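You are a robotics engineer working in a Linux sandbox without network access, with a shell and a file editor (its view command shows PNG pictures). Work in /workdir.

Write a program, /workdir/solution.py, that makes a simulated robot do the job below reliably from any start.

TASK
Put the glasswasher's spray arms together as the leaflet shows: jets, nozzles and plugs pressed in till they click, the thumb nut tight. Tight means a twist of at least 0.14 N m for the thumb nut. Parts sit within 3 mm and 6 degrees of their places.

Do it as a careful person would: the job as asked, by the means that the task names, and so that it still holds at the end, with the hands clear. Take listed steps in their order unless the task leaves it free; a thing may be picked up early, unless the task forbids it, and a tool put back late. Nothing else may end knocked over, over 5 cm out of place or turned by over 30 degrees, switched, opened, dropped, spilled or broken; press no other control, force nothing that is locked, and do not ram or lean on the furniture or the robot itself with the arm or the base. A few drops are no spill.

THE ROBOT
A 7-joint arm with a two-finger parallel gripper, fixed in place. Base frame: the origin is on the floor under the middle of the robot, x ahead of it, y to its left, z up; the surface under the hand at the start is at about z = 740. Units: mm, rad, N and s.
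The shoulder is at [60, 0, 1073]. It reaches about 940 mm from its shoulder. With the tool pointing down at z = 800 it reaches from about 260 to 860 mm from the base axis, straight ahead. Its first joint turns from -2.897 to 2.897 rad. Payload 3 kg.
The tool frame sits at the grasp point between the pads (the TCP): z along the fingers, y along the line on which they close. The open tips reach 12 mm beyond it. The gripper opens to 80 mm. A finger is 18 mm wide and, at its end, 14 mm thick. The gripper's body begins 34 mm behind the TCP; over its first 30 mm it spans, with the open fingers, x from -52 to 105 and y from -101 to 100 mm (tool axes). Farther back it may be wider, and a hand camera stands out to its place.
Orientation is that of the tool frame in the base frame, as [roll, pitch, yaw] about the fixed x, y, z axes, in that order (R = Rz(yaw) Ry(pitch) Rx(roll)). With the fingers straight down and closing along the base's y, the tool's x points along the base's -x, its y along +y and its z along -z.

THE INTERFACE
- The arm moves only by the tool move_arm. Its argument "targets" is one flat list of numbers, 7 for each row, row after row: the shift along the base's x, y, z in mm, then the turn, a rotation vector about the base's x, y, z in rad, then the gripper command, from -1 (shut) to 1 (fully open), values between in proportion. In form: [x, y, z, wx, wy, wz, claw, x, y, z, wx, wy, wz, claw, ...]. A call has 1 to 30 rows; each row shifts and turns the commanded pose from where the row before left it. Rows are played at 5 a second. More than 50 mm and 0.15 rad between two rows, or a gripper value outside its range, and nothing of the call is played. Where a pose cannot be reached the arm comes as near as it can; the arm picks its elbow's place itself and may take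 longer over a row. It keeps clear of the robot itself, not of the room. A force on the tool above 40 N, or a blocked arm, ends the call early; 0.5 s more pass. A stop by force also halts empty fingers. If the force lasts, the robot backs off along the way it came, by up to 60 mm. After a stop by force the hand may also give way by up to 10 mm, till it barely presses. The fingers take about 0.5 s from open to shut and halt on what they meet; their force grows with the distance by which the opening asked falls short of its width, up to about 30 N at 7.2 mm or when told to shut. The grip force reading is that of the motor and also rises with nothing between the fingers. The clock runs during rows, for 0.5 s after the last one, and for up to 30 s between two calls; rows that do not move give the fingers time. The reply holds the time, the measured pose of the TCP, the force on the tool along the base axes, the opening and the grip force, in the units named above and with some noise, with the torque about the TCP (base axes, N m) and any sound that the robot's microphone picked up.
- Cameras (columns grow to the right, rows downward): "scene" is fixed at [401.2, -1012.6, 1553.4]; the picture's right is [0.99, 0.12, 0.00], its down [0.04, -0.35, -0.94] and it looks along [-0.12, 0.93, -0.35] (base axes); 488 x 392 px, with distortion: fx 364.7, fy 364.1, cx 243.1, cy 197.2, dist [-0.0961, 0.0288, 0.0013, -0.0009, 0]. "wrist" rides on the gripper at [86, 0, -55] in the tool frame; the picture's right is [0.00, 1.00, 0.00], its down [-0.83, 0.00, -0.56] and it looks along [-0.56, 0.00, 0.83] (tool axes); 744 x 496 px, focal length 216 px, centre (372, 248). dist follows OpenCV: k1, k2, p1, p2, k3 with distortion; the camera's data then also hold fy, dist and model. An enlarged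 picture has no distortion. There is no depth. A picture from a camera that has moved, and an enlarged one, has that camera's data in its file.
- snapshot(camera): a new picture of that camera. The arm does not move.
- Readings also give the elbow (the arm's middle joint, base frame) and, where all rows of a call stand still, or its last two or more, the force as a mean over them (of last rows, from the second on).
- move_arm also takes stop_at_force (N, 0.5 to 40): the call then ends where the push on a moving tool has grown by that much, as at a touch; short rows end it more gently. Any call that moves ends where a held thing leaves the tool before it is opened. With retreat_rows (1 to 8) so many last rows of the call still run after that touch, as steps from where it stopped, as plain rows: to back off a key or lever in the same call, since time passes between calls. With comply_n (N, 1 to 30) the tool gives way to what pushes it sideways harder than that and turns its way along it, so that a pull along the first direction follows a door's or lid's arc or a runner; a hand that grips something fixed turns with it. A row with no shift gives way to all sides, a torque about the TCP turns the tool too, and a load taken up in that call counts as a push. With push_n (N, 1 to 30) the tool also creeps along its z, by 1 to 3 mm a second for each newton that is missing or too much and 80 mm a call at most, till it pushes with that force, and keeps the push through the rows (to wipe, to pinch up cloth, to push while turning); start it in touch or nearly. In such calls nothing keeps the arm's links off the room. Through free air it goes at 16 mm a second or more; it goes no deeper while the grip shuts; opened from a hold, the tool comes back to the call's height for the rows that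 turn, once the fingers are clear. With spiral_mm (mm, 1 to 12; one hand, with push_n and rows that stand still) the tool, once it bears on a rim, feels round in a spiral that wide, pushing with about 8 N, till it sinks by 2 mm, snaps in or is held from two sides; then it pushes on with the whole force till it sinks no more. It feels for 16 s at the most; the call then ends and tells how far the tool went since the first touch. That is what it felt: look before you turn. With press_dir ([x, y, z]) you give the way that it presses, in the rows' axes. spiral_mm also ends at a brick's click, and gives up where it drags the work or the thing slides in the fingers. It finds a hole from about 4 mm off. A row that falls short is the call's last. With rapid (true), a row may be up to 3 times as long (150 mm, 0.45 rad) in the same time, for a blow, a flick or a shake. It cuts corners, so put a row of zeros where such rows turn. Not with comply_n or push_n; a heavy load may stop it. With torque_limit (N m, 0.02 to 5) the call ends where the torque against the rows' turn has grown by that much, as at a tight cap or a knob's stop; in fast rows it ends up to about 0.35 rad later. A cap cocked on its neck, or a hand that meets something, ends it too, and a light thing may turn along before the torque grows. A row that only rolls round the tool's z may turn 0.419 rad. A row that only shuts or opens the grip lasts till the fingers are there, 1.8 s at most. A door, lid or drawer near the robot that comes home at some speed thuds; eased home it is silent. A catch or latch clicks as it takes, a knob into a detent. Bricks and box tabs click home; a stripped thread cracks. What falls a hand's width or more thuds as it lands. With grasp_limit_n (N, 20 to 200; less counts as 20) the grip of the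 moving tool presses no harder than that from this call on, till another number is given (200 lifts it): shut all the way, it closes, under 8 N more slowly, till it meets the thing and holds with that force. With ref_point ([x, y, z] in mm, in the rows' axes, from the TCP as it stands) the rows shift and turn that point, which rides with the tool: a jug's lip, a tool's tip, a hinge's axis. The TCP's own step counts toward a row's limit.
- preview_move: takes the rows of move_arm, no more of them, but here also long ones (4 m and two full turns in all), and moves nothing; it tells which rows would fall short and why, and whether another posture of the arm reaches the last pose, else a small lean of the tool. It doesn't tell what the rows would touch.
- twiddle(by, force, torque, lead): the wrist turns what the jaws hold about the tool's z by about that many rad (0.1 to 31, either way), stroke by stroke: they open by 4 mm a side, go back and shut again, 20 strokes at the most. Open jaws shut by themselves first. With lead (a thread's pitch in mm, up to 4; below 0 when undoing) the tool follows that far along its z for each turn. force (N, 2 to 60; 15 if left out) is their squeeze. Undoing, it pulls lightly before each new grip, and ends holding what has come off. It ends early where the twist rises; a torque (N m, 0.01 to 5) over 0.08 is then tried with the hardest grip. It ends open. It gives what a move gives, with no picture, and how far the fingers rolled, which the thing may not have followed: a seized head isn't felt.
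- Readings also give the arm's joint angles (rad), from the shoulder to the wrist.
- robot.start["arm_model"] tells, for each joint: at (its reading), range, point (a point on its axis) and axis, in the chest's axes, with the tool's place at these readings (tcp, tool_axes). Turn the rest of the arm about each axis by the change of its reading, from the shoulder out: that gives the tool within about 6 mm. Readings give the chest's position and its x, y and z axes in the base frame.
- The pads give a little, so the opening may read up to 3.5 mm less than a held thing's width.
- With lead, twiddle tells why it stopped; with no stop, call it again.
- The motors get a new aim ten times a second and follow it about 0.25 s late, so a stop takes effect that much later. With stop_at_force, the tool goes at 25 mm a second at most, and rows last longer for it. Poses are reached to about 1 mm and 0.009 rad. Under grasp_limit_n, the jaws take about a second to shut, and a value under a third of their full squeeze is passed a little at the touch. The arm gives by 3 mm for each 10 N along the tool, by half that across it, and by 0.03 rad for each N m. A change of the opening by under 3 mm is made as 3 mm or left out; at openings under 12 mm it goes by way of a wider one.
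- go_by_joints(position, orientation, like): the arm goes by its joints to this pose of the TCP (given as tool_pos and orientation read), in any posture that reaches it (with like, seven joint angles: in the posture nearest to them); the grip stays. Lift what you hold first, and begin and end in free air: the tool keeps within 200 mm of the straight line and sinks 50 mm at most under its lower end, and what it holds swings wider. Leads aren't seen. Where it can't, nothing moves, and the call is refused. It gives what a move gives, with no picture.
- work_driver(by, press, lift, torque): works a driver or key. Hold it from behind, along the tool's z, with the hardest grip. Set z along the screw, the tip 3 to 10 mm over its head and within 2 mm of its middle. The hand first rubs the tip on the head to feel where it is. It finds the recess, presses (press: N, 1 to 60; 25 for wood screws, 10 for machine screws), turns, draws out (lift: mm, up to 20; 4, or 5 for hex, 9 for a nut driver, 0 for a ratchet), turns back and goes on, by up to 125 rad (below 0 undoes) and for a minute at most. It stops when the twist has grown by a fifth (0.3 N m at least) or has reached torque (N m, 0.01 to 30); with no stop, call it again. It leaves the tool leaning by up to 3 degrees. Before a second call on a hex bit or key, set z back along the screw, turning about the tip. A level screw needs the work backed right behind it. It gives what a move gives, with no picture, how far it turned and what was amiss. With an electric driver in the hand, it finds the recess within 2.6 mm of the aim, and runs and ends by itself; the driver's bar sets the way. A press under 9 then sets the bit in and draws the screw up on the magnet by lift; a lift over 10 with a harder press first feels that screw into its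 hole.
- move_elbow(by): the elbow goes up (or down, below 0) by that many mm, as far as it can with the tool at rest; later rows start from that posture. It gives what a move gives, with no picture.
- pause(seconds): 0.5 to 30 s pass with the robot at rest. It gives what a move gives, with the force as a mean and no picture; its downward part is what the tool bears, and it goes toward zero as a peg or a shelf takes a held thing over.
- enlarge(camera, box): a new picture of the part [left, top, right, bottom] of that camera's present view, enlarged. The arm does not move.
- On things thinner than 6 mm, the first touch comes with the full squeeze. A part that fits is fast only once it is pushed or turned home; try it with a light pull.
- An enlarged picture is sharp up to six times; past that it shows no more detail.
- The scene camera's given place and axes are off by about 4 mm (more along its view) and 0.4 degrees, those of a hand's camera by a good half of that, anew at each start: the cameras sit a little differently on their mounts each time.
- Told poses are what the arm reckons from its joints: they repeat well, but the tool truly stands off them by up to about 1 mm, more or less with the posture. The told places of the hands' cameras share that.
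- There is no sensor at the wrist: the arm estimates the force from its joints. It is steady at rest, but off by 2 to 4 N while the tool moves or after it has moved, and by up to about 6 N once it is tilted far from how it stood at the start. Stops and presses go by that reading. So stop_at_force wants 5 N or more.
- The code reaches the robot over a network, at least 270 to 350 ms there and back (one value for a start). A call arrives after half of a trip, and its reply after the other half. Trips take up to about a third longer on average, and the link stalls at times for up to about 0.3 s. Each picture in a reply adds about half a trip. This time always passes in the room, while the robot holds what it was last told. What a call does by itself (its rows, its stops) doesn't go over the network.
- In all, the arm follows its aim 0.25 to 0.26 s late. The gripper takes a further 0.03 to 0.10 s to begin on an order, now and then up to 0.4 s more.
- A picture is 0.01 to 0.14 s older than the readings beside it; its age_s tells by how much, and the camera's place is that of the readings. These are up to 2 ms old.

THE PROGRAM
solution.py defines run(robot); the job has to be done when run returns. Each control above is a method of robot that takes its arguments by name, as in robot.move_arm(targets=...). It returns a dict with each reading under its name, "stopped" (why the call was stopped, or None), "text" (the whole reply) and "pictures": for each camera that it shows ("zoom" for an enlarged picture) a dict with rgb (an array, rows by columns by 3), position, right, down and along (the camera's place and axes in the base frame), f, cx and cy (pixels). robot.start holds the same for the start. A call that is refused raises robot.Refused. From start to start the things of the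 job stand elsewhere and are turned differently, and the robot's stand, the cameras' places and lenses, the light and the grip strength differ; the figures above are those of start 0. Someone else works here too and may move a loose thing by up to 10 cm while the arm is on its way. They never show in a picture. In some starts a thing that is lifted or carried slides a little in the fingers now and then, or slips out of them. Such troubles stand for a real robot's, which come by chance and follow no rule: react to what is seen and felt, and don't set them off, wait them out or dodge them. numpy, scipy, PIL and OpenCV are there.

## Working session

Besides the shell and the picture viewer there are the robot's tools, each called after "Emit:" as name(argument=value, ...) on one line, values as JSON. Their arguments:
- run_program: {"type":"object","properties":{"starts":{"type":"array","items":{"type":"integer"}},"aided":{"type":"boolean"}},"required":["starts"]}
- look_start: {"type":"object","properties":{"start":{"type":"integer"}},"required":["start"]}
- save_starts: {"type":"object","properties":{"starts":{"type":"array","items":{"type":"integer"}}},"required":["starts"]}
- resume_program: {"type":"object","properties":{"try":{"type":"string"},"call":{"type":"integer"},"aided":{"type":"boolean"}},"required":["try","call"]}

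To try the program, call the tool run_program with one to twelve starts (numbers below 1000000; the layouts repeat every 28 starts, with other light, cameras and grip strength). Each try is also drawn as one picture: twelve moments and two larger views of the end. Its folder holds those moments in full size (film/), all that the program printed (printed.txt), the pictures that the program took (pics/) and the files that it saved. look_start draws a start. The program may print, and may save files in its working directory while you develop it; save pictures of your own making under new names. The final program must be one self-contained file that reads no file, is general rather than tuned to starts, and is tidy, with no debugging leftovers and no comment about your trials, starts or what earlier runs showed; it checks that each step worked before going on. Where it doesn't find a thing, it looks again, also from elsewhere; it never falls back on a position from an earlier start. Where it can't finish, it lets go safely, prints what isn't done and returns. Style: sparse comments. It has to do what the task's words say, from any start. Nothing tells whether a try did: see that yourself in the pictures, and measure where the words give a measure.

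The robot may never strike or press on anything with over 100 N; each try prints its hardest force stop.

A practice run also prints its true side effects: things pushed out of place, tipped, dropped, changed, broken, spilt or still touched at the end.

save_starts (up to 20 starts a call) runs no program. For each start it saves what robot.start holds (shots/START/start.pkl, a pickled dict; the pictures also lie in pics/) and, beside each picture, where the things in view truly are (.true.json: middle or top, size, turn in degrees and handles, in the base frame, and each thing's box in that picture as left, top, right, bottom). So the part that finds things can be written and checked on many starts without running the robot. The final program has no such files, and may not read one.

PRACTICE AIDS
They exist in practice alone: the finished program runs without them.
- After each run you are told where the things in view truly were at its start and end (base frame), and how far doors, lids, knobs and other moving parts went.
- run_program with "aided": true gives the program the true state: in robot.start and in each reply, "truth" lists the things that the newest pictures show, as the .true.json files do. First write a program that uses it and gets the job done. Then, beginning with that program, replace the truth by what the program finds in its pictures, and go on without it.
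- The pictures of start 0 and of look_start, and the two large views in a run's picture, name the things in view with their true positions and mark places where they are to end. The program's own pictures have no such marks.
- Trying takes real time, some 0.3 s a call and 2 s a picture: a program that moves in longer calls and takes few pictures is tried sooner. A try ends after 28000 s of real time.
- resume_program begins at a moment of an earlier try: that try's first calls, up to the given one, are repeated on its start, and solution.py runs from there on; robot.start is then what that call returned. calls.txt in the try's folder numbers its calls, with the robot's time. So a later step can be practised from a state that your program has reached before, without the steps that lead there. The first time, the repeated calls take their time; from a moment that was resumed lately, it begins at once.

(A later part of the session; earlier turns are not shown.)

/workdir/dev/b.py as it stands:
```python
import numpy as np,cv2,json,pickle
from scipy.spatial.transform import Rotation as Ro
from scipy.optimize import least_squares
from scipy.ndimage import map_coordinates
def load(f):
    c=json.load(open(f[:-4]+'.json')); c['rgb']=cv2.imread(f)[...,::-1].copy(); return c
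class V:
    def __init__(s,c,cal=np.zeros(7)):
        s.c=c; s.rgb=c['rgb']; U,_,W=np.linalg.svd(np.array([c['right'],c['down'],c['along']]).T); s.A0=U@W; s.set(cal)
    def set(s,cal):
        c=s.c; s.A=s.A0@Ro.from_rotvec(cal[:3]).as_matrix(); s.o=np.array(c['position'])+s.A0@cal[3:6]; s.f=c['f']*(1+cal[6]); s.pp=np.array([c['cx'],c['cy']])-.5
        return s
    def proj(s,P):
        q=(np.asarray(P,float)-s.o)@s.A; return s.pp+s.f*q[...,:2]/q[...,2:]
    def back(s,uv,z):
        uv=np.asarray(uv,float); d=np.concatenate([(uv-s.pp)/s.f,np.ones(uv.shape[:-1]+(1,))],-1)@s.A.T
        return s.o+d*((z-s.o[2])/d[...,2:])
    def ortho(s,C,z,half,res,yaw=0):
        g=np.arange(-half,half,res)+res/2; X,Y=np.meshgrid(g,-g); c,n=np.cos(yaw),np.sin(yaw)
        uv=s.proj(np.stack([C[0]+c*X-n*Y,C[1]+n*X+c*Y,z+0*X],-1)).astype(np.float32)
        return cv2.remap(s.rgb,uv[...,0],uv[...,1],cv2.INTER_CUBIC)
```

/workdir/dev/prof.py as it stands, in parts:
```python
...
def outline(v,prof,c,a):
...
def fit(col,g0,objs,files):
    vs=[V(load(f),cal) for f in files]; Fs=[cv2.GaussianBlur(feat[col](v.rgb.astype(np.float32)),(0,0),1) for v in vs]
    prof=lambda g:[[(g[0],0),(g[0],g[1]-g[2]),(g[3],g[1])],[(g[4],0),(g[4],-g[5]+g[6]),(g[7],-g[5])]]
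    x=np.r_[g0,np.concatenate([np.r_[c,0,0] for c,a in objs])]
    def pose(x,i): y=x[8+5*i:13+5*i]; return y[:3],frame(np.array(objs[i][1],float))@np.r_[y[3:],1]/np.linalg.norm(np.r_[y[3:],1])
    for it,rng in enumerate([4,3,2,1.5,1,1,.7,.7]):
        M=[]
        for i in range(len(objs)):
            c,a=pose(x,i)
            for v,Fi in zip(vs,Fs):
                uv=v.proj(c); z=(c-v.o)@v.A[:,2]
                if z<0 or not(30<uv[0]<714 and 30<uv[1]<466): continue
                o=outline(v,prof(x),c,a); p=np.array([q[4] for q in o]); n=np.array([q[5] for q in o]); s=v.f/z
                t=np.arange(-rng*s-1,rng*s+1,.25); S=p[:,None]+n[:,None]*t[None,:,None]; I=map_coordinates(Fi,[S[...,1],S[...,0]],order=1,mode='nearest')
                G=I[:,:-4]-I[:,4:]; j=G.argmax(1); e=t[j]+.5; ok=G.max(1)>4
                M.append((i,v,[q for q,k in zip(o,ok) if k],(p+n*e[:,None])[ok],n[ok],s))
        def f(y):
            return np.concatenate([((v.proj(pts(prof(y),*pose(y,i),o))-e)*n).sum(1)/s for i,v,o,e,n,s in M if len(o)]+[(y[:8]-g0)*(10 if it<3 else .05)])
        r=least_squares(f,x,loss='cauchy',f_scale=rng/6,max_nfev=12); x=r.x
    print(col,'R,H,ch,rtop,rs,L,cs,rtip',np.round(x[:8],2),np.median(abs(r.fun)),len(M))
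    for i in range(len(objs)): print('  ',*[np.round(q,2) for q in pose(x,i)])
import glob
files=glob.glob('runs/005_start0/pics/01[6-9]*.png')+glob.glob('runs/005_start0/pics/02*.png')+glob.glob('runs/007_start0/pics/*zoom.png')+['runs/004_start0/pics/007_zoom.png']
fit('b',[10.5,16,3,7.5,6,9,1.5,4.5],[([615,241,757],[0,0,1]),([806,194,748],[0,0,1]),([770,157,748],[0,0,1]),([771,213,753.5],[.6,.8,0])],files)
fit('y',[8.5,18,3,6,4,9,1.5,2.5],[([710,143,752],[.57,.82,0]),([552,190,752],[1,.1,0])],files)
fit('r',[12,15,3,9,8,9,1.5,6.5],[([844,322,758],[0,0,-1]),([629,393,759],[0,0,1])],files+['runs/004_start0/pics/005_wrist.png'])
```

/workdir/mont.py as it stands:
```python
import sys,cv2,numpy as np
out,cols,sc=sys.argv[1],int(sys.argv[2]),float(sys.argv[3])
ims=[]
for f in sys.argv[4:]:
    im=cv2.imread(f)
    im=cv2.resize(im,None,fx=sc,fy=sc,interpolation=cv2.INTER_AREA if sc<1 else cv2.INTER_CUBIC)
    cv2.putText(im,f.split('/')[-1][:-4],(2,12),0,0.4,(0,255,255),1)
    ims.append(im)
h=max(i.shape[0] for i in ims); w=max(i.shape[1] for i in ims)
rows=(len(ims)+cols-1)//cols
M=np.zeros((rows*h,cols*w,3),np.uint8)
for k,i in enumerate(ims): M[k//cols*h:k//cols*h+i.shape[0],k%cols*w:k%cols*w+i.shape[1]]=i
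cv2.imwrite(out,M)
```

```bash
cd /workdir; cat > dev/h.py <<'E'
import numpy as np, pickle
from scipy.spatial.transform import Rotation as Ro
LOG=open('log.txt','w')
def log(*a): print(*a,file=LOG,flush=True)
def Rd(yaw, tilt=0.0):
    R0=np.array([[-1,0,0],[0,1,0],[0,0,-1.]])
    return Ro.from_euler('z',yaw,degrees=True).as_matrix()@Ro.from_euler('y',tilt,degrees=True).as_matrix()@R0
SKIP=('chest','elbow','joint','clock','orient','tool_pos','force','width','gripper_f','moment')
class A:
    def __init__(s,robot):
        s.r=robot; s.last=robot.start; s.g=1 if s.last['width']>75 or s.last['gripper_force']<5 else -1
    def pose(s):
        return np.array(s.last['tool_pos'],float),Ro.from_euler('xyz',s.last['orientation']).as_matrix()
    def note(s,tag=''):
        l=s.last; log(tag,l['clock'],l['tool_pos'],l['force'],l['moment'],l['width'],l['gripper_force'],l['stopped'] or '',[t for t in l['text'].split('\n') if not t.startswith(SKIP)] or '')
    def rows(s,rows,tag=None,**k):
        s.last=s.r.move_arm(targets=[float(v) for r in rows for v in r],**k)
        if tag or s.last['stopped']: s.note(tag)
        return s.last
    def go(s,p,R=None,step=45,tag=None,**k):
        p0,R0=s.pose(); R=R0 if R is None else R; d=np.array(p)-p0; w=Ro.from_matrix(R@R0.T).as_rotvec()
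        n=int(min(30,max(1,np.ceil(np.linalg.norm(d)/step),np.ceil(np.linalg.norm(w)/0.14))))
        return s.rows([np.r_[d/n,w/n,s.g]]*n,tag,**k)
    def by(s,d,**k): return s.go(s.pose()[0]+d,**k)
    def fine(s,p):
        for i in range(3):
            e=np.array(p)-s.pose()[0]
            if np.linalg.norm(e[:2])<.3: break
            s.rows([[0,0,4,0,0,0,s.g],[e[0],e[1],e[2]-4,0,0,0,s.g]])
        log('fine',i,np.round(np.array(p)-s.pose()[0],2))
    def grip(s,w,tag=None,**k):
        s.g=max(-1,w/40-1); return s.rows([[0,0,0,0,0,0,s.g]],tag,**k)
    def zoom(s,P,half):
        p,R=s.pose()
        c=p+R@np.array([86,0,-55.]); q=R.T@(np.array(P,float)-c)
        z=q@np.array([-.56,0,.83]); x=q[1]; y=q@np.array([-.83,0,-.56])
        u=372+216*x/z; v=248+216*y/z; h=max(216*half/z,41)
        return s.r.enlarge(camera='wrist',box=[float(max(0,u-1.5*h)),float(max(0,v-h)),float(min(744,u+1.5*h)),float(min(496,v+h))])
    def look(s,C,yaw,tilt,dist,half,up=0):
        R=Rd(yaw,tilt); t=np.radians(34-up)
        s.go(np.array(C)-R@np.array([-np.sin(t),0,np.cos(t)])*dist-R@np.array([86,0,-55.]),R)
        return s.zoom(C,half)
    def szoom(s,P,half):
        c=s.r.start['pictures']['scene']; q=np.array(P)-c['position']
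        z=q@c['along']; u=c['cx']+c['f']*(q@c['right'])/z; v=c['cy']+c['f']*(q@c['down'])/z; h=c['f']*half/z
        return s.r.enlarge(camera='scene',box=[float(max(0,u-1.245*h)),float(max(0,v-h)),float(min(488,u+1.245*h)),float(min(392,v+h))])
E
cat dev/h.py - > solution.py <<'E'
def run(robot):
    a=A(robot)
    a.go([340,440,900],Rd(45)); a.grip(30)
    for t in (0,20,45,-25):
        a.go([340,440,775],Rd(45,t)); a.go([340,440,759],step=8,tag='pre')
        a.by([0,0,-12],step=.6,stop_at_force=5,tag='touch %d'%t); a.last=robot.pause(seconds=.5); a.note('p')
        a.by([0,0,25])
    a.grip(80)
    a.go([340,440,930],Rd(45))
    H=[484,575,810]
    a.look(H,45,-10,230,90,up=-10)
    a.look([484,575,850],45,-10,180,35,up=-10)
    a.by([0,0,60]); a.look(H,-30,0,260,90,up=-10)
    a.zoom([484,575,850],35)
    a.by([0,0,60]); a.look(H,120,0,260,90,up=-10)
    a.zoom([484,575,850],35)
    a.by([0,0,60]); a.look(H,45,25,240,90)
    a.by([0,0,40])
    a.look([291,711,765],48,15,270,170)
    a.look([291,711,780],48,0,190,40)
    a.look([230,643,765],48,15,170,70)
    a.look([217,778,760],48,0,190,40)
    a.look([160,715,760],48,15,170,70)
    a.by([0,0,60]); a.look([260,740,765],120,0,260,120)
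    a.zoom([291,711,780],40)
    a.by([0,0,100]);a.go([450,400,1000],Rd(45)); a.go([531.5,325,800],Rd(45)); a.go([531.5,325,758],step=15); a.grip(0,'jet'); a.by([0,0,60])
    a.zoom(a.pose()[0]-[0,0,5],20)
    a.by([0,0,-59.5],step=15); a.grip(40); a.by([0,0,80]); a.grip(80)
    for y in (45,-25,115):
        a.look([532,326,753],y,-10,135,20,up=10)
    for y in (45,-25,115):
        a.look([556,191,753],y,0,135,20,up=10)
    for y in (45,-25,115):
        a.look([629,393,763],y,-10,135,20,up=10)
    a.look([843,321,756],20,-15,160,20)
    a.look([772,215,756],20,0,140,20)
    a.look([772,215,756],90,0,140,20)
E
```

```text
(no output)
```

Emit:
run_program(starts=[0], aided=true)

```text
start 0: the program ran to its end; ended at 138 s after 89 calls; force stops 1, the hardest at 40 N; side effects: none; picture: runs/008_start0/film.png
truly, at the start (base frame, mm): spray arm hub middle [484.0, 575.0, 806.0], turned 6.0 degrees; wash arm middle [291.0, 711.0, 772.0], turned 48.0 degrees; rinse arm middle [217.0, 778.0, 753.0], turned 48.0 degrees; bearing bush middle [745.0, 373.0, 750.0], turned 105.0 degrees; arm spacer middle [759.0, 279.0, 754.0], turned 31.0 degrees; thrust washer middle [713.0, 431.0, 749.0], turned -77.0 degrees; wash jet middle [806.0, 194.0, 752.0], turned 133.0 degrees; wash jet middle [583.0, 209.0, 761.0], turned -45.0 degrees; wash jet middle [773.0, 216.0, 754.0], turned -63.0 degrees; wash jet middle [615.0, 241.0, 761.0], turned -45.0 degrees; wash jet middle [770.0, 157.0, 752.0], turned -92.0 degrees; wash jet middle [532.0, 326.0, 752.0], turned -115.0 degrees; end plug middle [844.0, 322.0, 756.0], turned 79.0 degrees; end plug middle [629.0, 393.0, 763.0], turned 79.0 degrees; rinse nozzle middle [556.0, 191.0, 752.0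], turned 75.0 degrees; rinse nozzle middle [713.0, 147.0, 752.0], turned 130.0 degrees
truly, at the end (base frame, mm): spray arm hub middle [484.0, 575.0, 806.0], turned 6.0 degrees; wash arm middle [291.0, 711.0, 772.0], turned 48.0 degrees; rinse arm middle [217.0, 778.0, 753.0], turned 48.0 degrees; bearing bush middle [744.0, 373.0, 750.0], turned 105.0 degrees; arm spacer middle [758.0, 280.0, 754.0], turned 31.0 degrees; thrust washer middle [712.0, 432.0, 749.0], turned -77.0 degrees; wash jet middle [806.0, 194.0, 752.0], turned 133.0 degrees; wash jet middle [583.0, 209.0, 761.0], turned -45.0 degrees; wash jet middle [772.0, 216.0, 755.0], turned -63.0 degrees; wash jet middle [615.0, 241.0, 761.0], turned -45.0 degrees; wash jet middle [770.0, 157.0, 752.0], turned -92.0 degrees; wash jet middle [532.0, 326.0, 752.0], turned -115.0 degrees; end plug middle [844.0, 322.0, 756.0], turned 79.0 degrees; end plug middle [629.0, 394.0, 763.0], turned 78.0 degrees; rinse nozzle middle [555.0, 191.0, 752.0], turned 75.0 degrees; rinse nozzle middle [712.0, 147.0, 753.0], turned 130.0 degrees
```

```bash
cd /workdir; cat runs/008_start0/log.txt; python3 mont.py pics/m.png 5 0.42 runs/008_start0/pics/*zoom.png
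```

```text
pre 5.9 [339.8, 439.0, 758.5] [-1.5, -2.3, 1.6] [0.31, -0.01, 0.12] 30.4 0.2  
touch 0 9.8 [340.0, 439.2, 752.1] [-0.5, -1.0, 2.7] [0.11, 0.02, 0.05] 30.4 0.1 stopped in row 15: the force on the tool changed by as much as was asked; the commanded pose now lies on the row's line, as far along as the tool got ["stopped in row 15: the force on the tool changed by as much as was asked; the commanded pose now lies on the row's line, as far along as the tool got"]
p 11.2 [340.0, 439.4, 752.1] [-0.2, -0.7, 2.1] [0.12, 0.03, 0.04] 30.4 0.1  ['mean force: [-0.18, -0.62, 2.27]']
pre 14.9 [340.1, 440.0, 759.5] [-0.4, -0.7, 1.5] [0.05, 0.0, 0.02] 30.4 0.0  
touch 20 18.4 [339.8, 440.0, 754.6] [-2.1, 1.5, 1.0] [-0.17, -0.07, 0.19] 30.4 0.1 stopped in row 13: the force on the tool changed by as much as was asked; the commanded pose now lies on the row's line, as far along as the tool got ["stopped in row 13: the force on the tool changed by as much as was asked; the commanded pose now lies on the row's line, as far along as the tool got"]
p 19.8 [339.9, 440.0, 754.6] [-1.5, 1.7, 0.7] [-0.18, -0.03, 0.18] 30.4 0.1  ['mean force: [-1.67, 1.74, 0.78]']
pre 24.1 [339.9, 440.5, 758.1] [0.3, -0.8, 0.5] [0.2, 0.08, -0.02] 30.4 0.0  
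touch 45 26.7 [340.1, 440.4, 754.7] [0.0, -0.5, 1.9] [0.23, 0.05, 0.07] 30.4 0.1 stopped in row 9: the force on the tool changed by as much as was asked; the commanded pose now lies on the row's line, as far along as the tool got ["stopped in row 9: the force on the tool changed by as much as was asked; the commanded pose now lies on the row's line, as far along as the tool got"]
p 28.1 [340.1, 440.4, 754.8] [0.0, -0.5, 1.8] [0.24, 0.04, 0.07] 30.4 0.0  ['mean force: [0.02, -0.47, 1.81]']
pre 33.2 [340.2, 439.6, 758.8] [-1.5, 0.4, 1.2] [-0.1, -0.08, 0.09] 30.4 0.0  
touch -25 36.3 [339.8, 439.7, 754.7] [-1.3, 0.0, 2.4] [-0.32, -0.05, -0.03] 30.4 0.5 stopped in row 11: the force on the tool changed by as much as was asked; the commanded pose now lies on the row's line, as far along as the tool got ["stopped in row 11: the force on the tool changed by as much as was asked; the commanded pose now lies on the row's line, as far along as the tool got"]
p 37.6 [339.9, 439.8, 754.7] [-1.1, 0.5, 1.9] [-0.32, -0.04, -0.03] 30.4 0.1  ['mean force: [-1.16, 0.27, 1.81]']
None 86.8 [530.9, 325.0, 769.6] [-1.1, -1.6, 3.2] [0.13, -0.05, 0.02] 80.0 0.1 stopped in row 3: the force on the tool passed its limit at 40 N (the readings are from after the stop); the commanded pose is now the measured one ['stops so far: 1, the hardest at 40 N', 'stopped in row 3: the force on the tool passed its limit at 40 N (the readings are from after the stop); the commanded pose is now the measured one']
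jet 88.3 [531.1, 324.6, 769.7] [-0.5, -2.4, 1.9] [0.2, -0.05, 0.03] 19.2 30.6  ['mean force: [-0.73, -2.42, 2.27]', 'stops so far: 1, the hardest at 40 N']
```

View /workdir/pics/m.png

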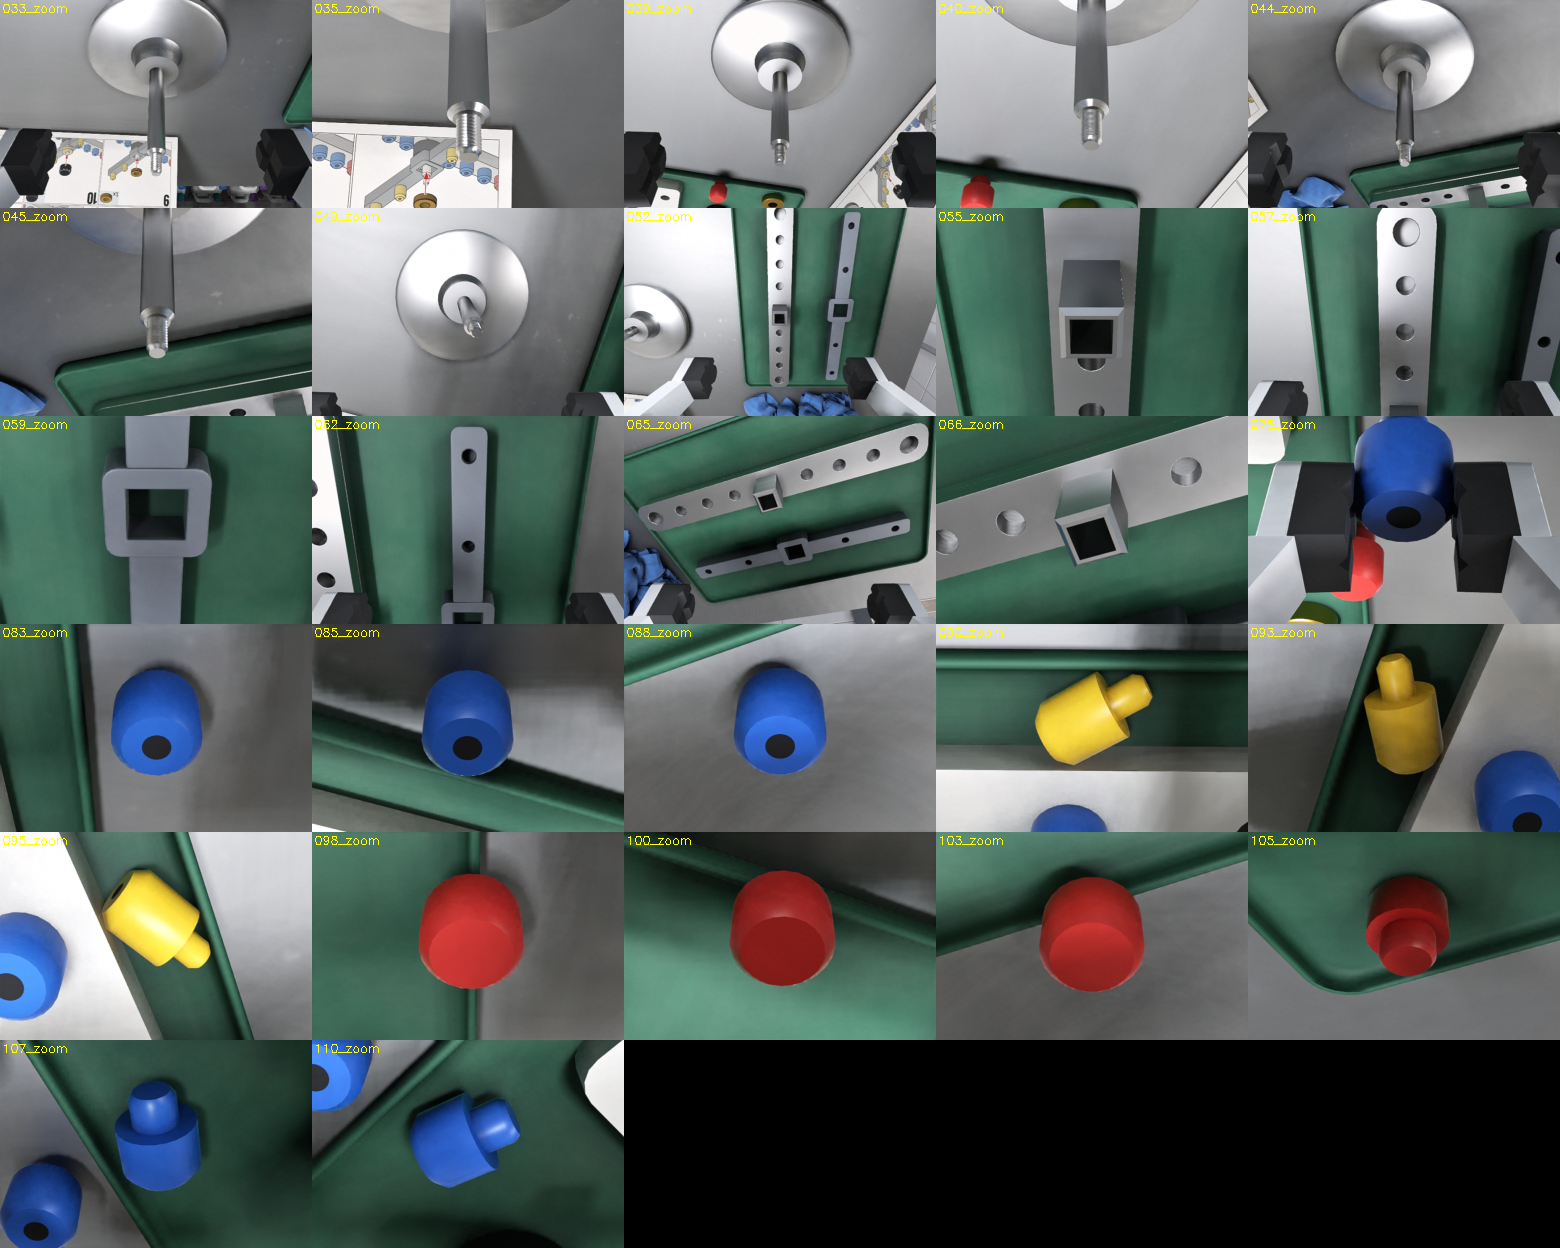

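```bash
cd /workdir; python3 - <<'E'
s=open('dev/prof.py').read()
s=s[:s.index("import glob")]+'''
import glob
P='runs/008_start0/pics/%03d_zoom.png'
fit('b',[10.5,16,3,7.5,5.8,9,2.5,4],[([531.2,325,748.5],[0,0,1]),([769,215,754],[.9,.42,0])],[P%i for i in(83,85,88,107,110)]+['runs/005_start0/pics/020_zoom.png'])
fit('y',[8.5,18,3,6,4,9,2.5,2.2],[([550.5,191.5,752],[.95,-.27,0])],[P%i for i in(90,93,95)])
fit('r',[12,15,2,10,7.8,9,2.5,6],[([843,321,758.5],[0,0,-1]),([628.5,393,759.5],[0,0,1])],[P%i for i in(98,100,103,105)])
'''
s=s.replace("(10 if it<3 else .05)","(30 if it<4 else .3)").replace("    for i in range(len(objs)): print(","""    ims=[]
    for i,v,o,e,n,s in M:
        if s<4 or not len(o): continue
        im=v.rgb[...,::-1].copy()
        for q in outline(v,prof(x),*pose(x,i)): cv2.circle(im,tuple(np.round(q[4]).astype(int)),1,(0,255,0),-1)
        ims.append(cv2.getRectSubPix(im,(380,380),tuple(map(float,e.mean(0)))))
    ALL.extend(ims[-4:])
    for i in range(len(objs)): print(""").replace("def fit","ALL=[]\ndef fit")+"ALL+=[ALL[0]*0]*(12-len(ALL)); cv2.imwrite('pics/m.png',np.vstack([np.hstack(ALL[i:i+4]) for i in(0,4,8)]))"
open('dev/prof.py','w').write(s)
E
python3 dev/prof.py
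```

```text
b R,H,ch,rtop,rs,L,cs,rtip [10.39 15.61  2.74  8.24  5.93  9.31  2.25  4.1 ] 0.08998939631565239 6
   [531.36 325.27 748.77] [-0.01  0.    1.  ]
   [768.51 213.44 753.74] [ 0.89  0.46 -0.  ]
y R,H,ch,rtop,rs,L,cs,rtip [ 8.36 17.86  2.96  6.11  3.96  8.96  1.97  2.45] 0.06626289551497092 3
   [549.71 191.32 752.16] [ 0.97 -0.26 -0.  ]
r R,H,ch,rtop,rs,L,cs,rtip [11.88 14.14  2.2  10.    7.97  9.02  1.96  6.58] 0.044588842732632306 4
   [842.44 321.37 758.15] [-0. -0. -1.]
   [628.24 393.05 759.49] [-0.01  0.    1.  ]
```

View /workdir/pics/m.png

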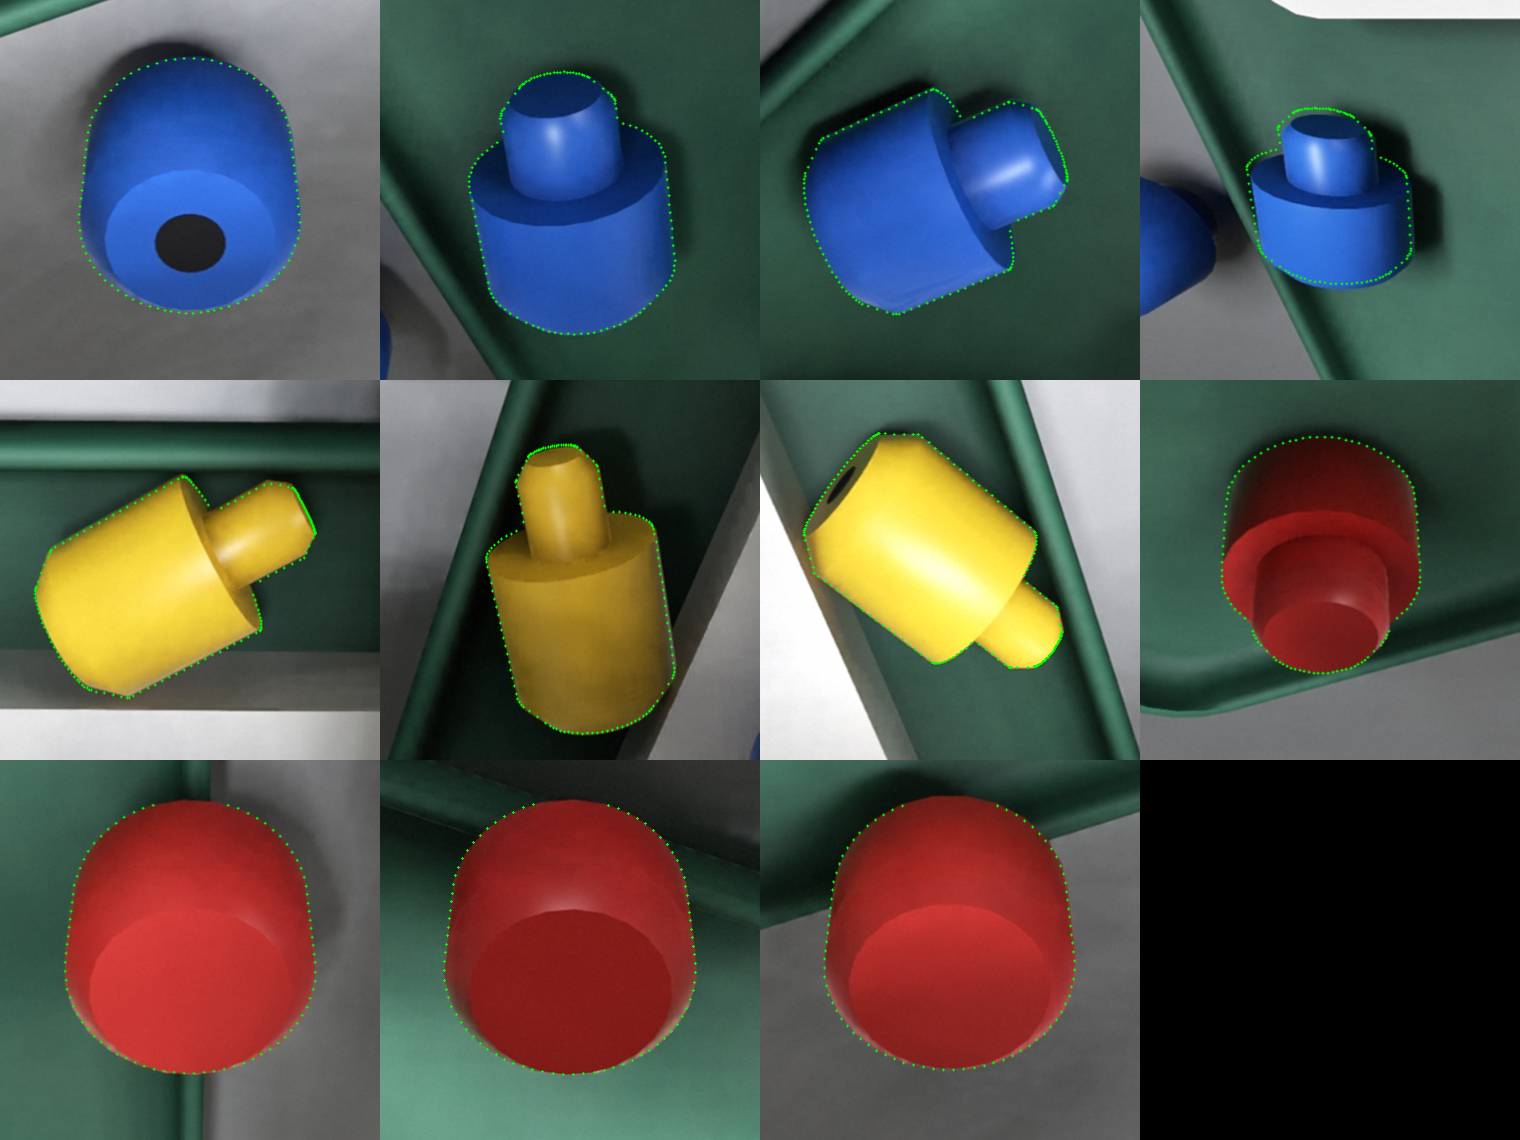

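```bash
cd /workdir; cat > dev/o.py <<'E'
import sys; sys.path.insert(0,'dev')
from b import *
cal=np.array([2.5e-3,-1.7e-3,-3.6e-3,.2,1.654,1.87,0])
P='runs/008_start0/pics/%03d_zoom.png'
def strip(i,C,z,yaw,half,hh,res,step=10):
    v=V(load(P%i if isinstance(i,int) else i),cal); im=v.ortho(C,z,half,res,np.radians(yaw))[...,::-1].copy(); n=im.shape[0]
    for k in range(-int(half//step)*step,int(half)+1,step):
        x=int(round(n/2+k/res-.5)); L=12 if k%50==0 else 5
        for y0 in (int(n/2-hh/res),int(n/2)-L//2,int(n/2+hh/res)-L): cv2.line(im,(x,y0),(x,y0+L),(0,0,255))
        cv2.line(im,(n//2-3,x),(n//2+3,x),(0,0,255))
    return im[int(n/2-hh/res):int(n/2+hh/res)]
if __name__=='__main__':
  ims=[strip(52,[290.3,710],763.5,48,175,25,.25),strip(65,[290.3,710],763.5,48,175,25,.25),strip(57,[290.3,710],763.5,48,175,25,.25),strip(52,[216.5,777],761.5,48,175,25,.25),strip(65,[216.5,777],761.5,48,175,25,.25),strip(62,[216.5,777],761.5,48,175,25,.25),
  np.hstack([strip(55,[290.3,710],799.5,48,17.5,17.5,.1,5),strip(66,[290.3,710],799.5,48,17.5,17.5,.1,5),strip(59,[216.5,777],761.5,48,24.5,24.5,.14,5),strip(55,[290.3,710],763.5,48,24.5,24.5,.14,5)])]
  cv2.imwrite('pics/m.png',np.vstack(ims))
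E
python3 dev/o.py
```

```text
(no output)
```

View /workdir/pics/m.png

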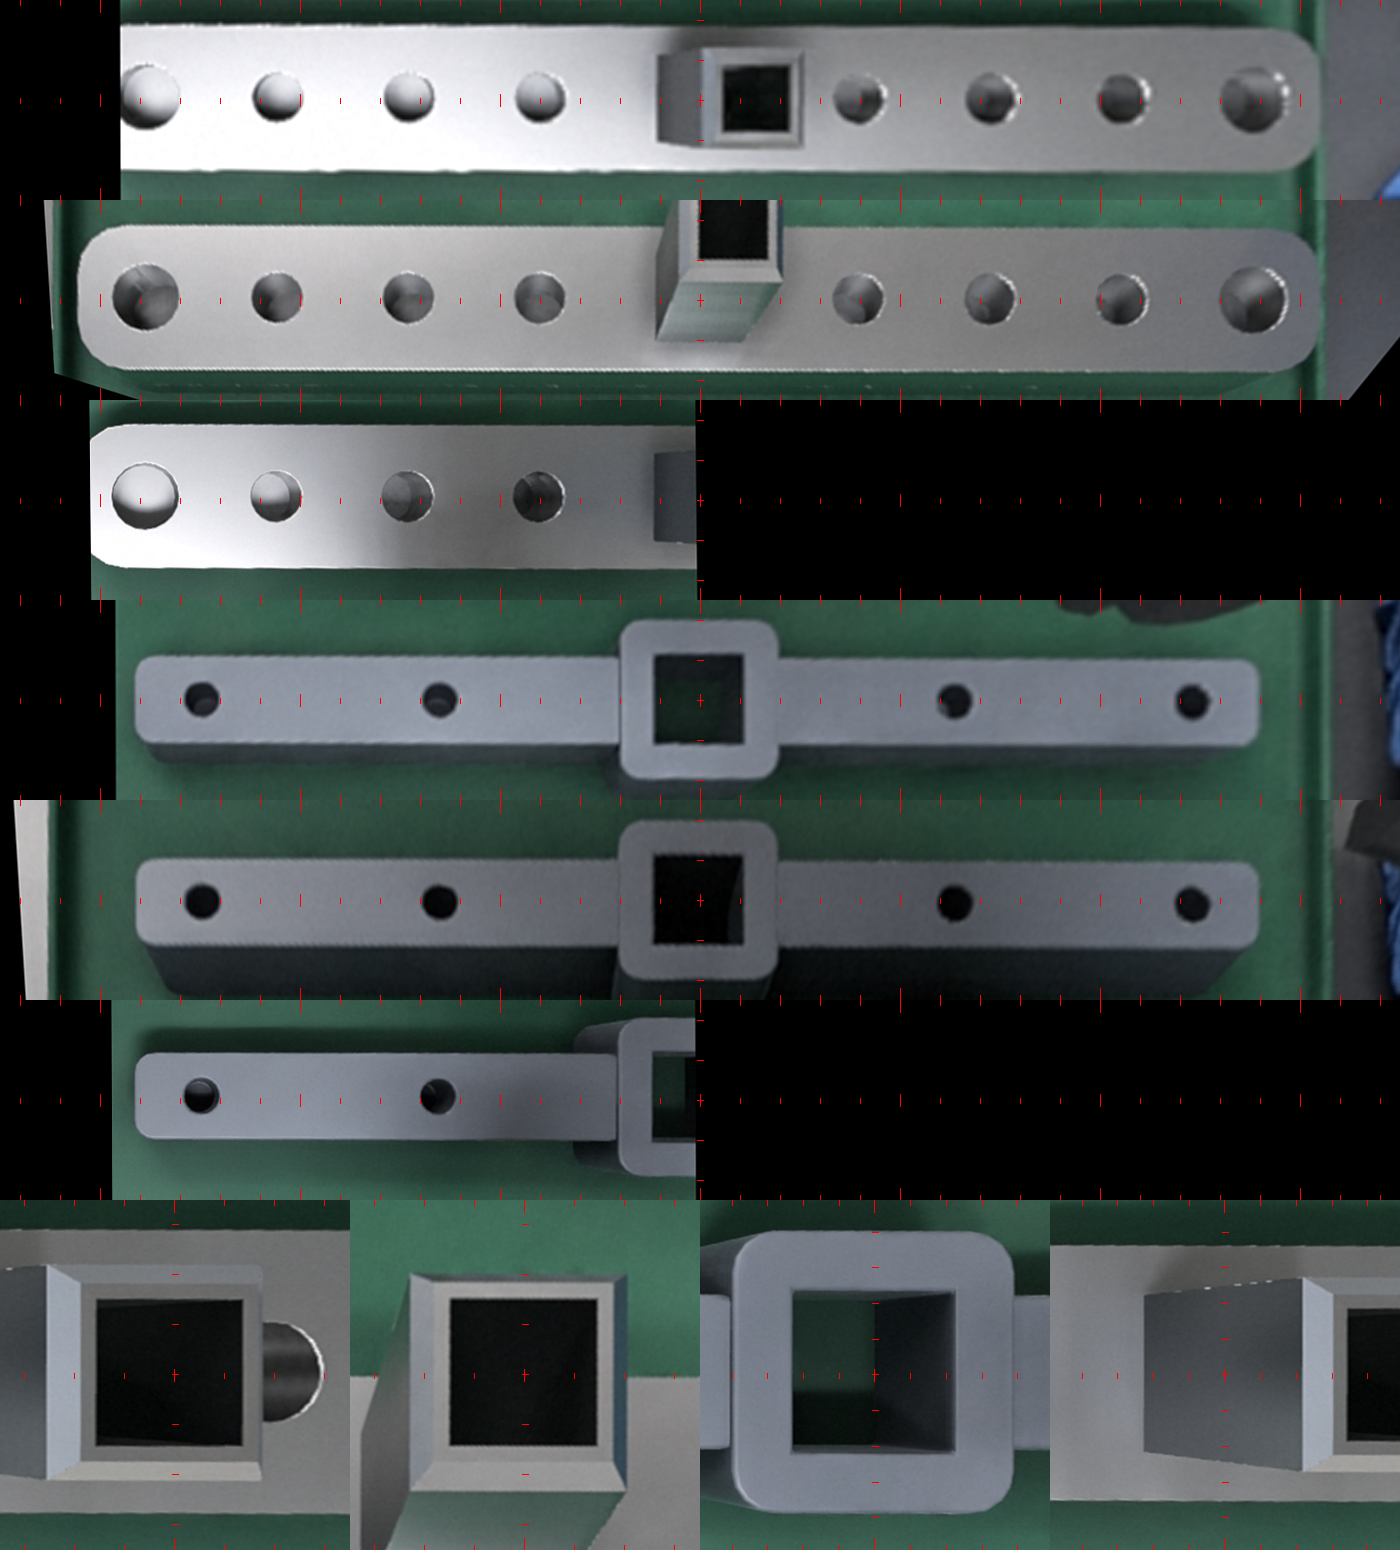

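```bash
cd /workdir; cat > dev/hub.py <<'E'
import sys; sys.path.insert(0,'dev')
from b import *
from o import cal,P,strip
def side(i,C,z0,z1,half,res):
    v=V(load(P%i if isinstance(i,int) else i),cal); d=np.array([C[0],C[1],0])-v.o; d[2]=0; d/=np.linalg.norm(d); e=np.array([d[1],-d[0],0])
    X,Z=np.meshgrid(np.arange(-half,half,res)+res/2,np.arange(z1,z0,-res)-res/2)
    uv=v.proj(np.array([C[0],C[1],0])+X[...,None]*e+Z[...,None]*[0,0,1.]).astype(np.float32)
    im=cv2.remap(v.rgb,uv[...,0],uv[...,1],cv2.INTER_CUBIC)[...,::-1].copy(); w=im.shape[1]
    for z in range(z0,z1,5):
        y=int((z1-z)/res); cv2.line(im,(0,y),(10 if z%10==0 else 5,y),(0,0,255)); cv2.line(im,(w//2-2,y),(w//2+2,y),(0,0,255))
        if z%10==0: cv2.putText(im,str(z),(12,y+4),0,.4,(0,0,255))
    for x in range(-int(half//5)*5,int(half),5): cv2.line(im,(int(w/2+x/res),0),(int(w/2+x/res),8),(0,0,255))
    return im
C=[483.4,574.2]
a=np.hstack([side(i,C,835,880,12.5,.1) for i in(35,40,45,'runs/005_start0/pics/012_zoom.png')]+[side(i,C,740,807,30,.15)[:447] [np.r_[0:447,0,0,0]] for i in(33,)])
b=np.hstack([strip(i,C,z,0,r,r,r/175) for i,z,r in((33,747,80),(39,747,80),(44,747,80),(49,747,80))])
c=np.hstack([strip(i,C,z,0,r,r,r/175,5) for i,z,r in((33,776,35),(39,776,35),(44,776,35),(49,776,35))])
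Q='runs/005_start0/pics/%03d_zoom.png'
d=np.hstack([strip(Q%i,c,z,0,r,r,r/175,5) for i,c,z,r in((19,[744,372],755.5,35),(19,[712,430],753.5,35),(18,[758,278],763.5,35),(17,[702,341],763.5,35))])
cv2.imwrite('pics/m.png',np.vstack([a,b,c,d]))
E
python3 dev/hub.py; grep -h -o '{"name": "thumb nut[^}]*}' shots/*/pics/*.true.json
```

```text
{"name": "thumb nut", "centre": [791.0, 375.0, 754.0], "size": [36.0, 34.0, 21.0], "yaw": -20.0, "tilt": 0, "foot_top_z": [744.0, 765.0]}
{"name": "thumb nut", "centre": [791.0, 375.0, 754.0], "size": [36.0, 34.0, 21.0], "yaw": -20.0, "tilt": 0, "foot_top_z": [744.0, 765.0], "box": [432, 320, 449, 336]}
{"name": "thumb nut", "centre": [475.0, 722.0, 754.0], "size": [36.0, 34.0, 21.0], "yaw": -34.0, "tilt": 0, "foot_top_z": [744.0, 765.0], "box": [337, 305, 345, 313]}
{"name": "thumb nut", "centre": [475.0, 722.0, 754.0], "size": [36.0, 34.0, 21.0], "yaw": -34.0, "tilt": 0, "foot_top_z": [744.0, 765.0], "box": [702, 119, 744, 148]}
```

View /workdir/pics/m.png

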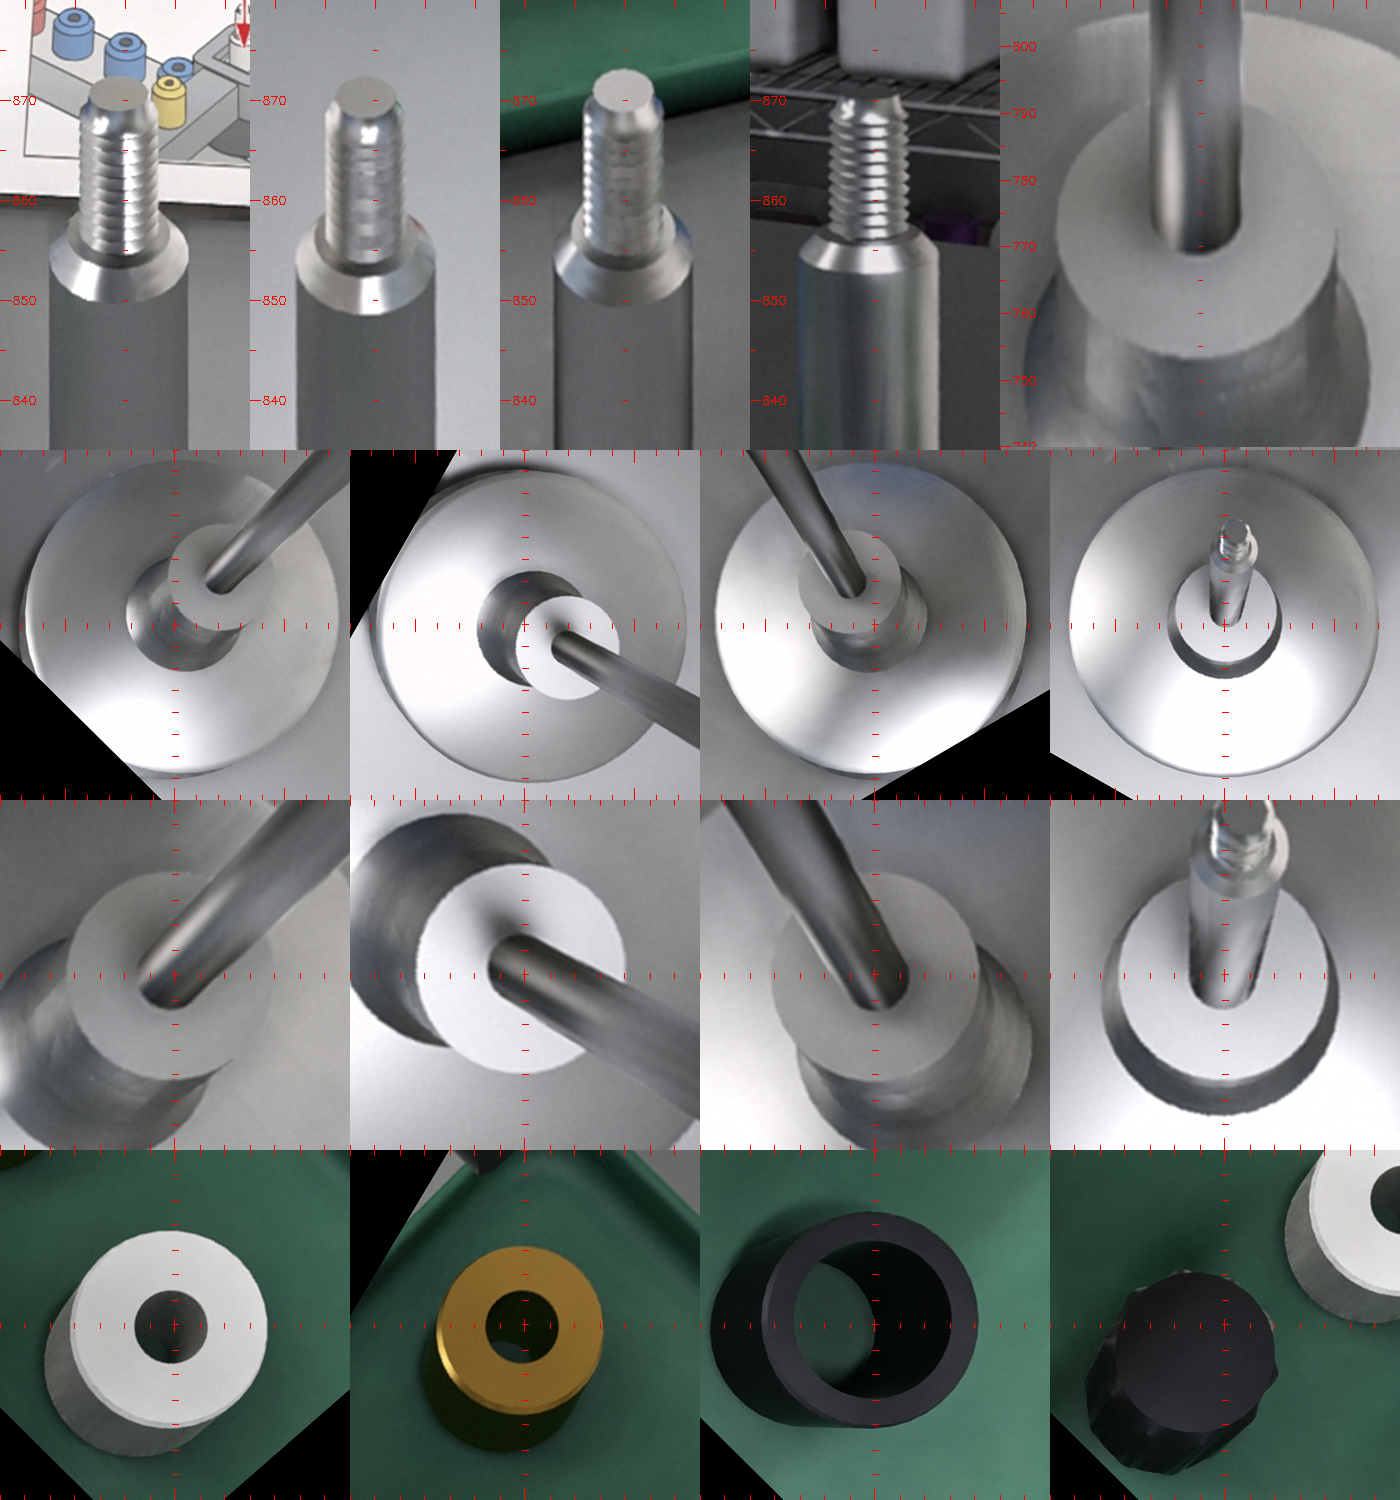

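```bash
cd /workdir; cat dev/h.py - > solution.py <<'E'
def run(robot):
    a=A(robot); H=np.array([482.6,574.5,0])
    def Z(p,z): return np.array([p[0],p[1],z])
    B=[743.0,372.4]
    a.go([560,330,950],Rd(-50,0)); a.go([650,330,900],Rd(-135,40)); a.grip(56); a.go(Z(B,790),Rd(-135,40)); a.go(Z(B,762),step=12); a.fine(Z(B,760.5)); a.grip(0,'bush')
    a.by([0,0,60]); a.zoom(a.pose()[0]-[0,0,10],30)
    a.go([600,470,920]); a.go(Z(H,895)); a.fine(Z(H,892)); a.zoom(Z(H,875),30)
    a.by([0,0,-40],step=3,stop_at_force=6,tag='bush on'); a.by([0,0,-50],step=5,stop_at_force=6,tag='bush on');a.by([0,0,-14],step=1,stop_at_force=6,tag='bush on')
    a.szoom(Z(H,820),120)
    a.grip(56,'rel'); a.by(-a.pose()[1][:,2]*60); a.by([0,0,90])
    W=[290.0,710.3]
    a.go([330,560,960],Rd(-40,0)); a.go(Z(W,850),Rd(47.75,0)); a.grip(40); a.go(Z(W,800),step=15); a.fine(Z(W,797)); a.grip(0,'wash')
    a.by([0,0,30],step=10,tag='lift'); a.last=robot.pause(seconds=.5); a.note('w')
    a.by([0,0,130],step=25); a.zoom(a.pose()[0]-[0,0,20],60)
    a.go(Z(H,945),Rd(135,0),step=20); a.fine(Z(H,932)); a.szoom(Z(H,860),150); a.zoom(a.pose()[0]-[0,0,20],60)
    a.by([0,0,-35],step=2,stop_at_force=6,tag='arm on'); a.by([0,0,-48],step=4,stop_at_force=6,tag='arm on');a.by([0,0,-10],step=1,stop_at_force=6,tag='arm on')
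    a.grip(40,'rel'); a.by([0,0,80]); a.grip(80)
    a.look(Z(H,808),45,10,270,130)
    a.look(Z(H,808)+[-60,60,0],45,0,170,50)
    a.look(Z(H,808)+[60,-60,0],45,0,170,50)
    a.by([0,0,60])
E
```

```text
(no output)
```

Emit:
run_program(starts=[0], aided=true)

```text
start 0: the program ran to its end; ended at 85 s after 53 calls; force stops 0; side effects: none; picture: runs/009_start0/film.png
truly, at the start (base frame, mm): spray arm hub middle [484.0, 575.0, 806.0], turned 6.0 degrees; wash arm middle [291.0, 711.0, 772.0], turned 48.0 degrees; rinse arm middle [217.0, 778.0, 753.0], turned 48.0 degrees; bearing bush middle [745.0, 373.0, 750.0], turned 105.0 degrees; arm spacer middle [759.0, 279.0, 754.0], turned 31.0 degrees; thrust washer middle [713.0, 431.0, 749.0], turned -77.0 degrees; wash jet middle [806.0, 194.0, 752.0], turned 133.0 degrees; wash jet middle [583.0, 209.0, 761.0], turned -45.0 degrees; wash jet middle [773.0, 216.0, 754.0], turned -63.0 degrees; wash jet middle [615.0, 241.0, 761.0], turned -45.0 degrees; wash jet middle [770.0, 157.0, 752.0], turned -92.0 degrees; wash jet middle [532.0, 326.0, 752.0], turned -115.0 degrees; end plug middle [844.0, 322.0, 756.0], turned 79.0 degrees; end plug middle [629.0, 393.0, 763.0], turned 79.0 degrees; rinse nozzle middle [556.0, 191.0, 752.0], turned 75.0 degrees; rinse nozzle middle [713.0, 147.0, 752.0], turned 130.0 degrees
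truly, at the end (base frame, mm): spray arm hub middle [484.0, 575.0, 806.0], turned 6.0 degrees; wash arm middle [484.0, 575.0, 804.0], turned 135.0 degrees; rinse arm middle [217.0, 778.0, 753.0], turned 48.0 degrees; bearing bush middle [518.0, 546.0, 761.0], turned 105.0 degrees; arm spacer middle [759.0, 279.0, 754.0], turned 31.0 degrees; thrust washer middle [713.0, 431.0, 749.0], turned -77.0 degrees; wash jet middle [806.0, 194.0, 752.0], turned 133.0 degrees; wash jet middle [583.0, 209.0, 761.0], turned -45.0 degrees; wash jet middle [773.0, 216.0, 754.0], turned -63.0 degrees; wash jet middle [615.0, 241.0, 761.0], turned -45.0 degrees; wash jet middle [770.0, 157.0, 752.0], turned -92.0 degrees; wash jet middle [532.0, 326.0, 752.0], turned -115.0 degrees; end plug middle [844.0, 322.0, 756.0], turned 79.0 degrees; end plug middle [629.0, 393.0, 763.0], turned 79.0 degrees; rinse nozzle middle [555.0, 191.0, 752.0], turned 75.0 degrees; rinse nozzle middle [713.0, 147.0, 752.0], turned 130.0 degrees
```

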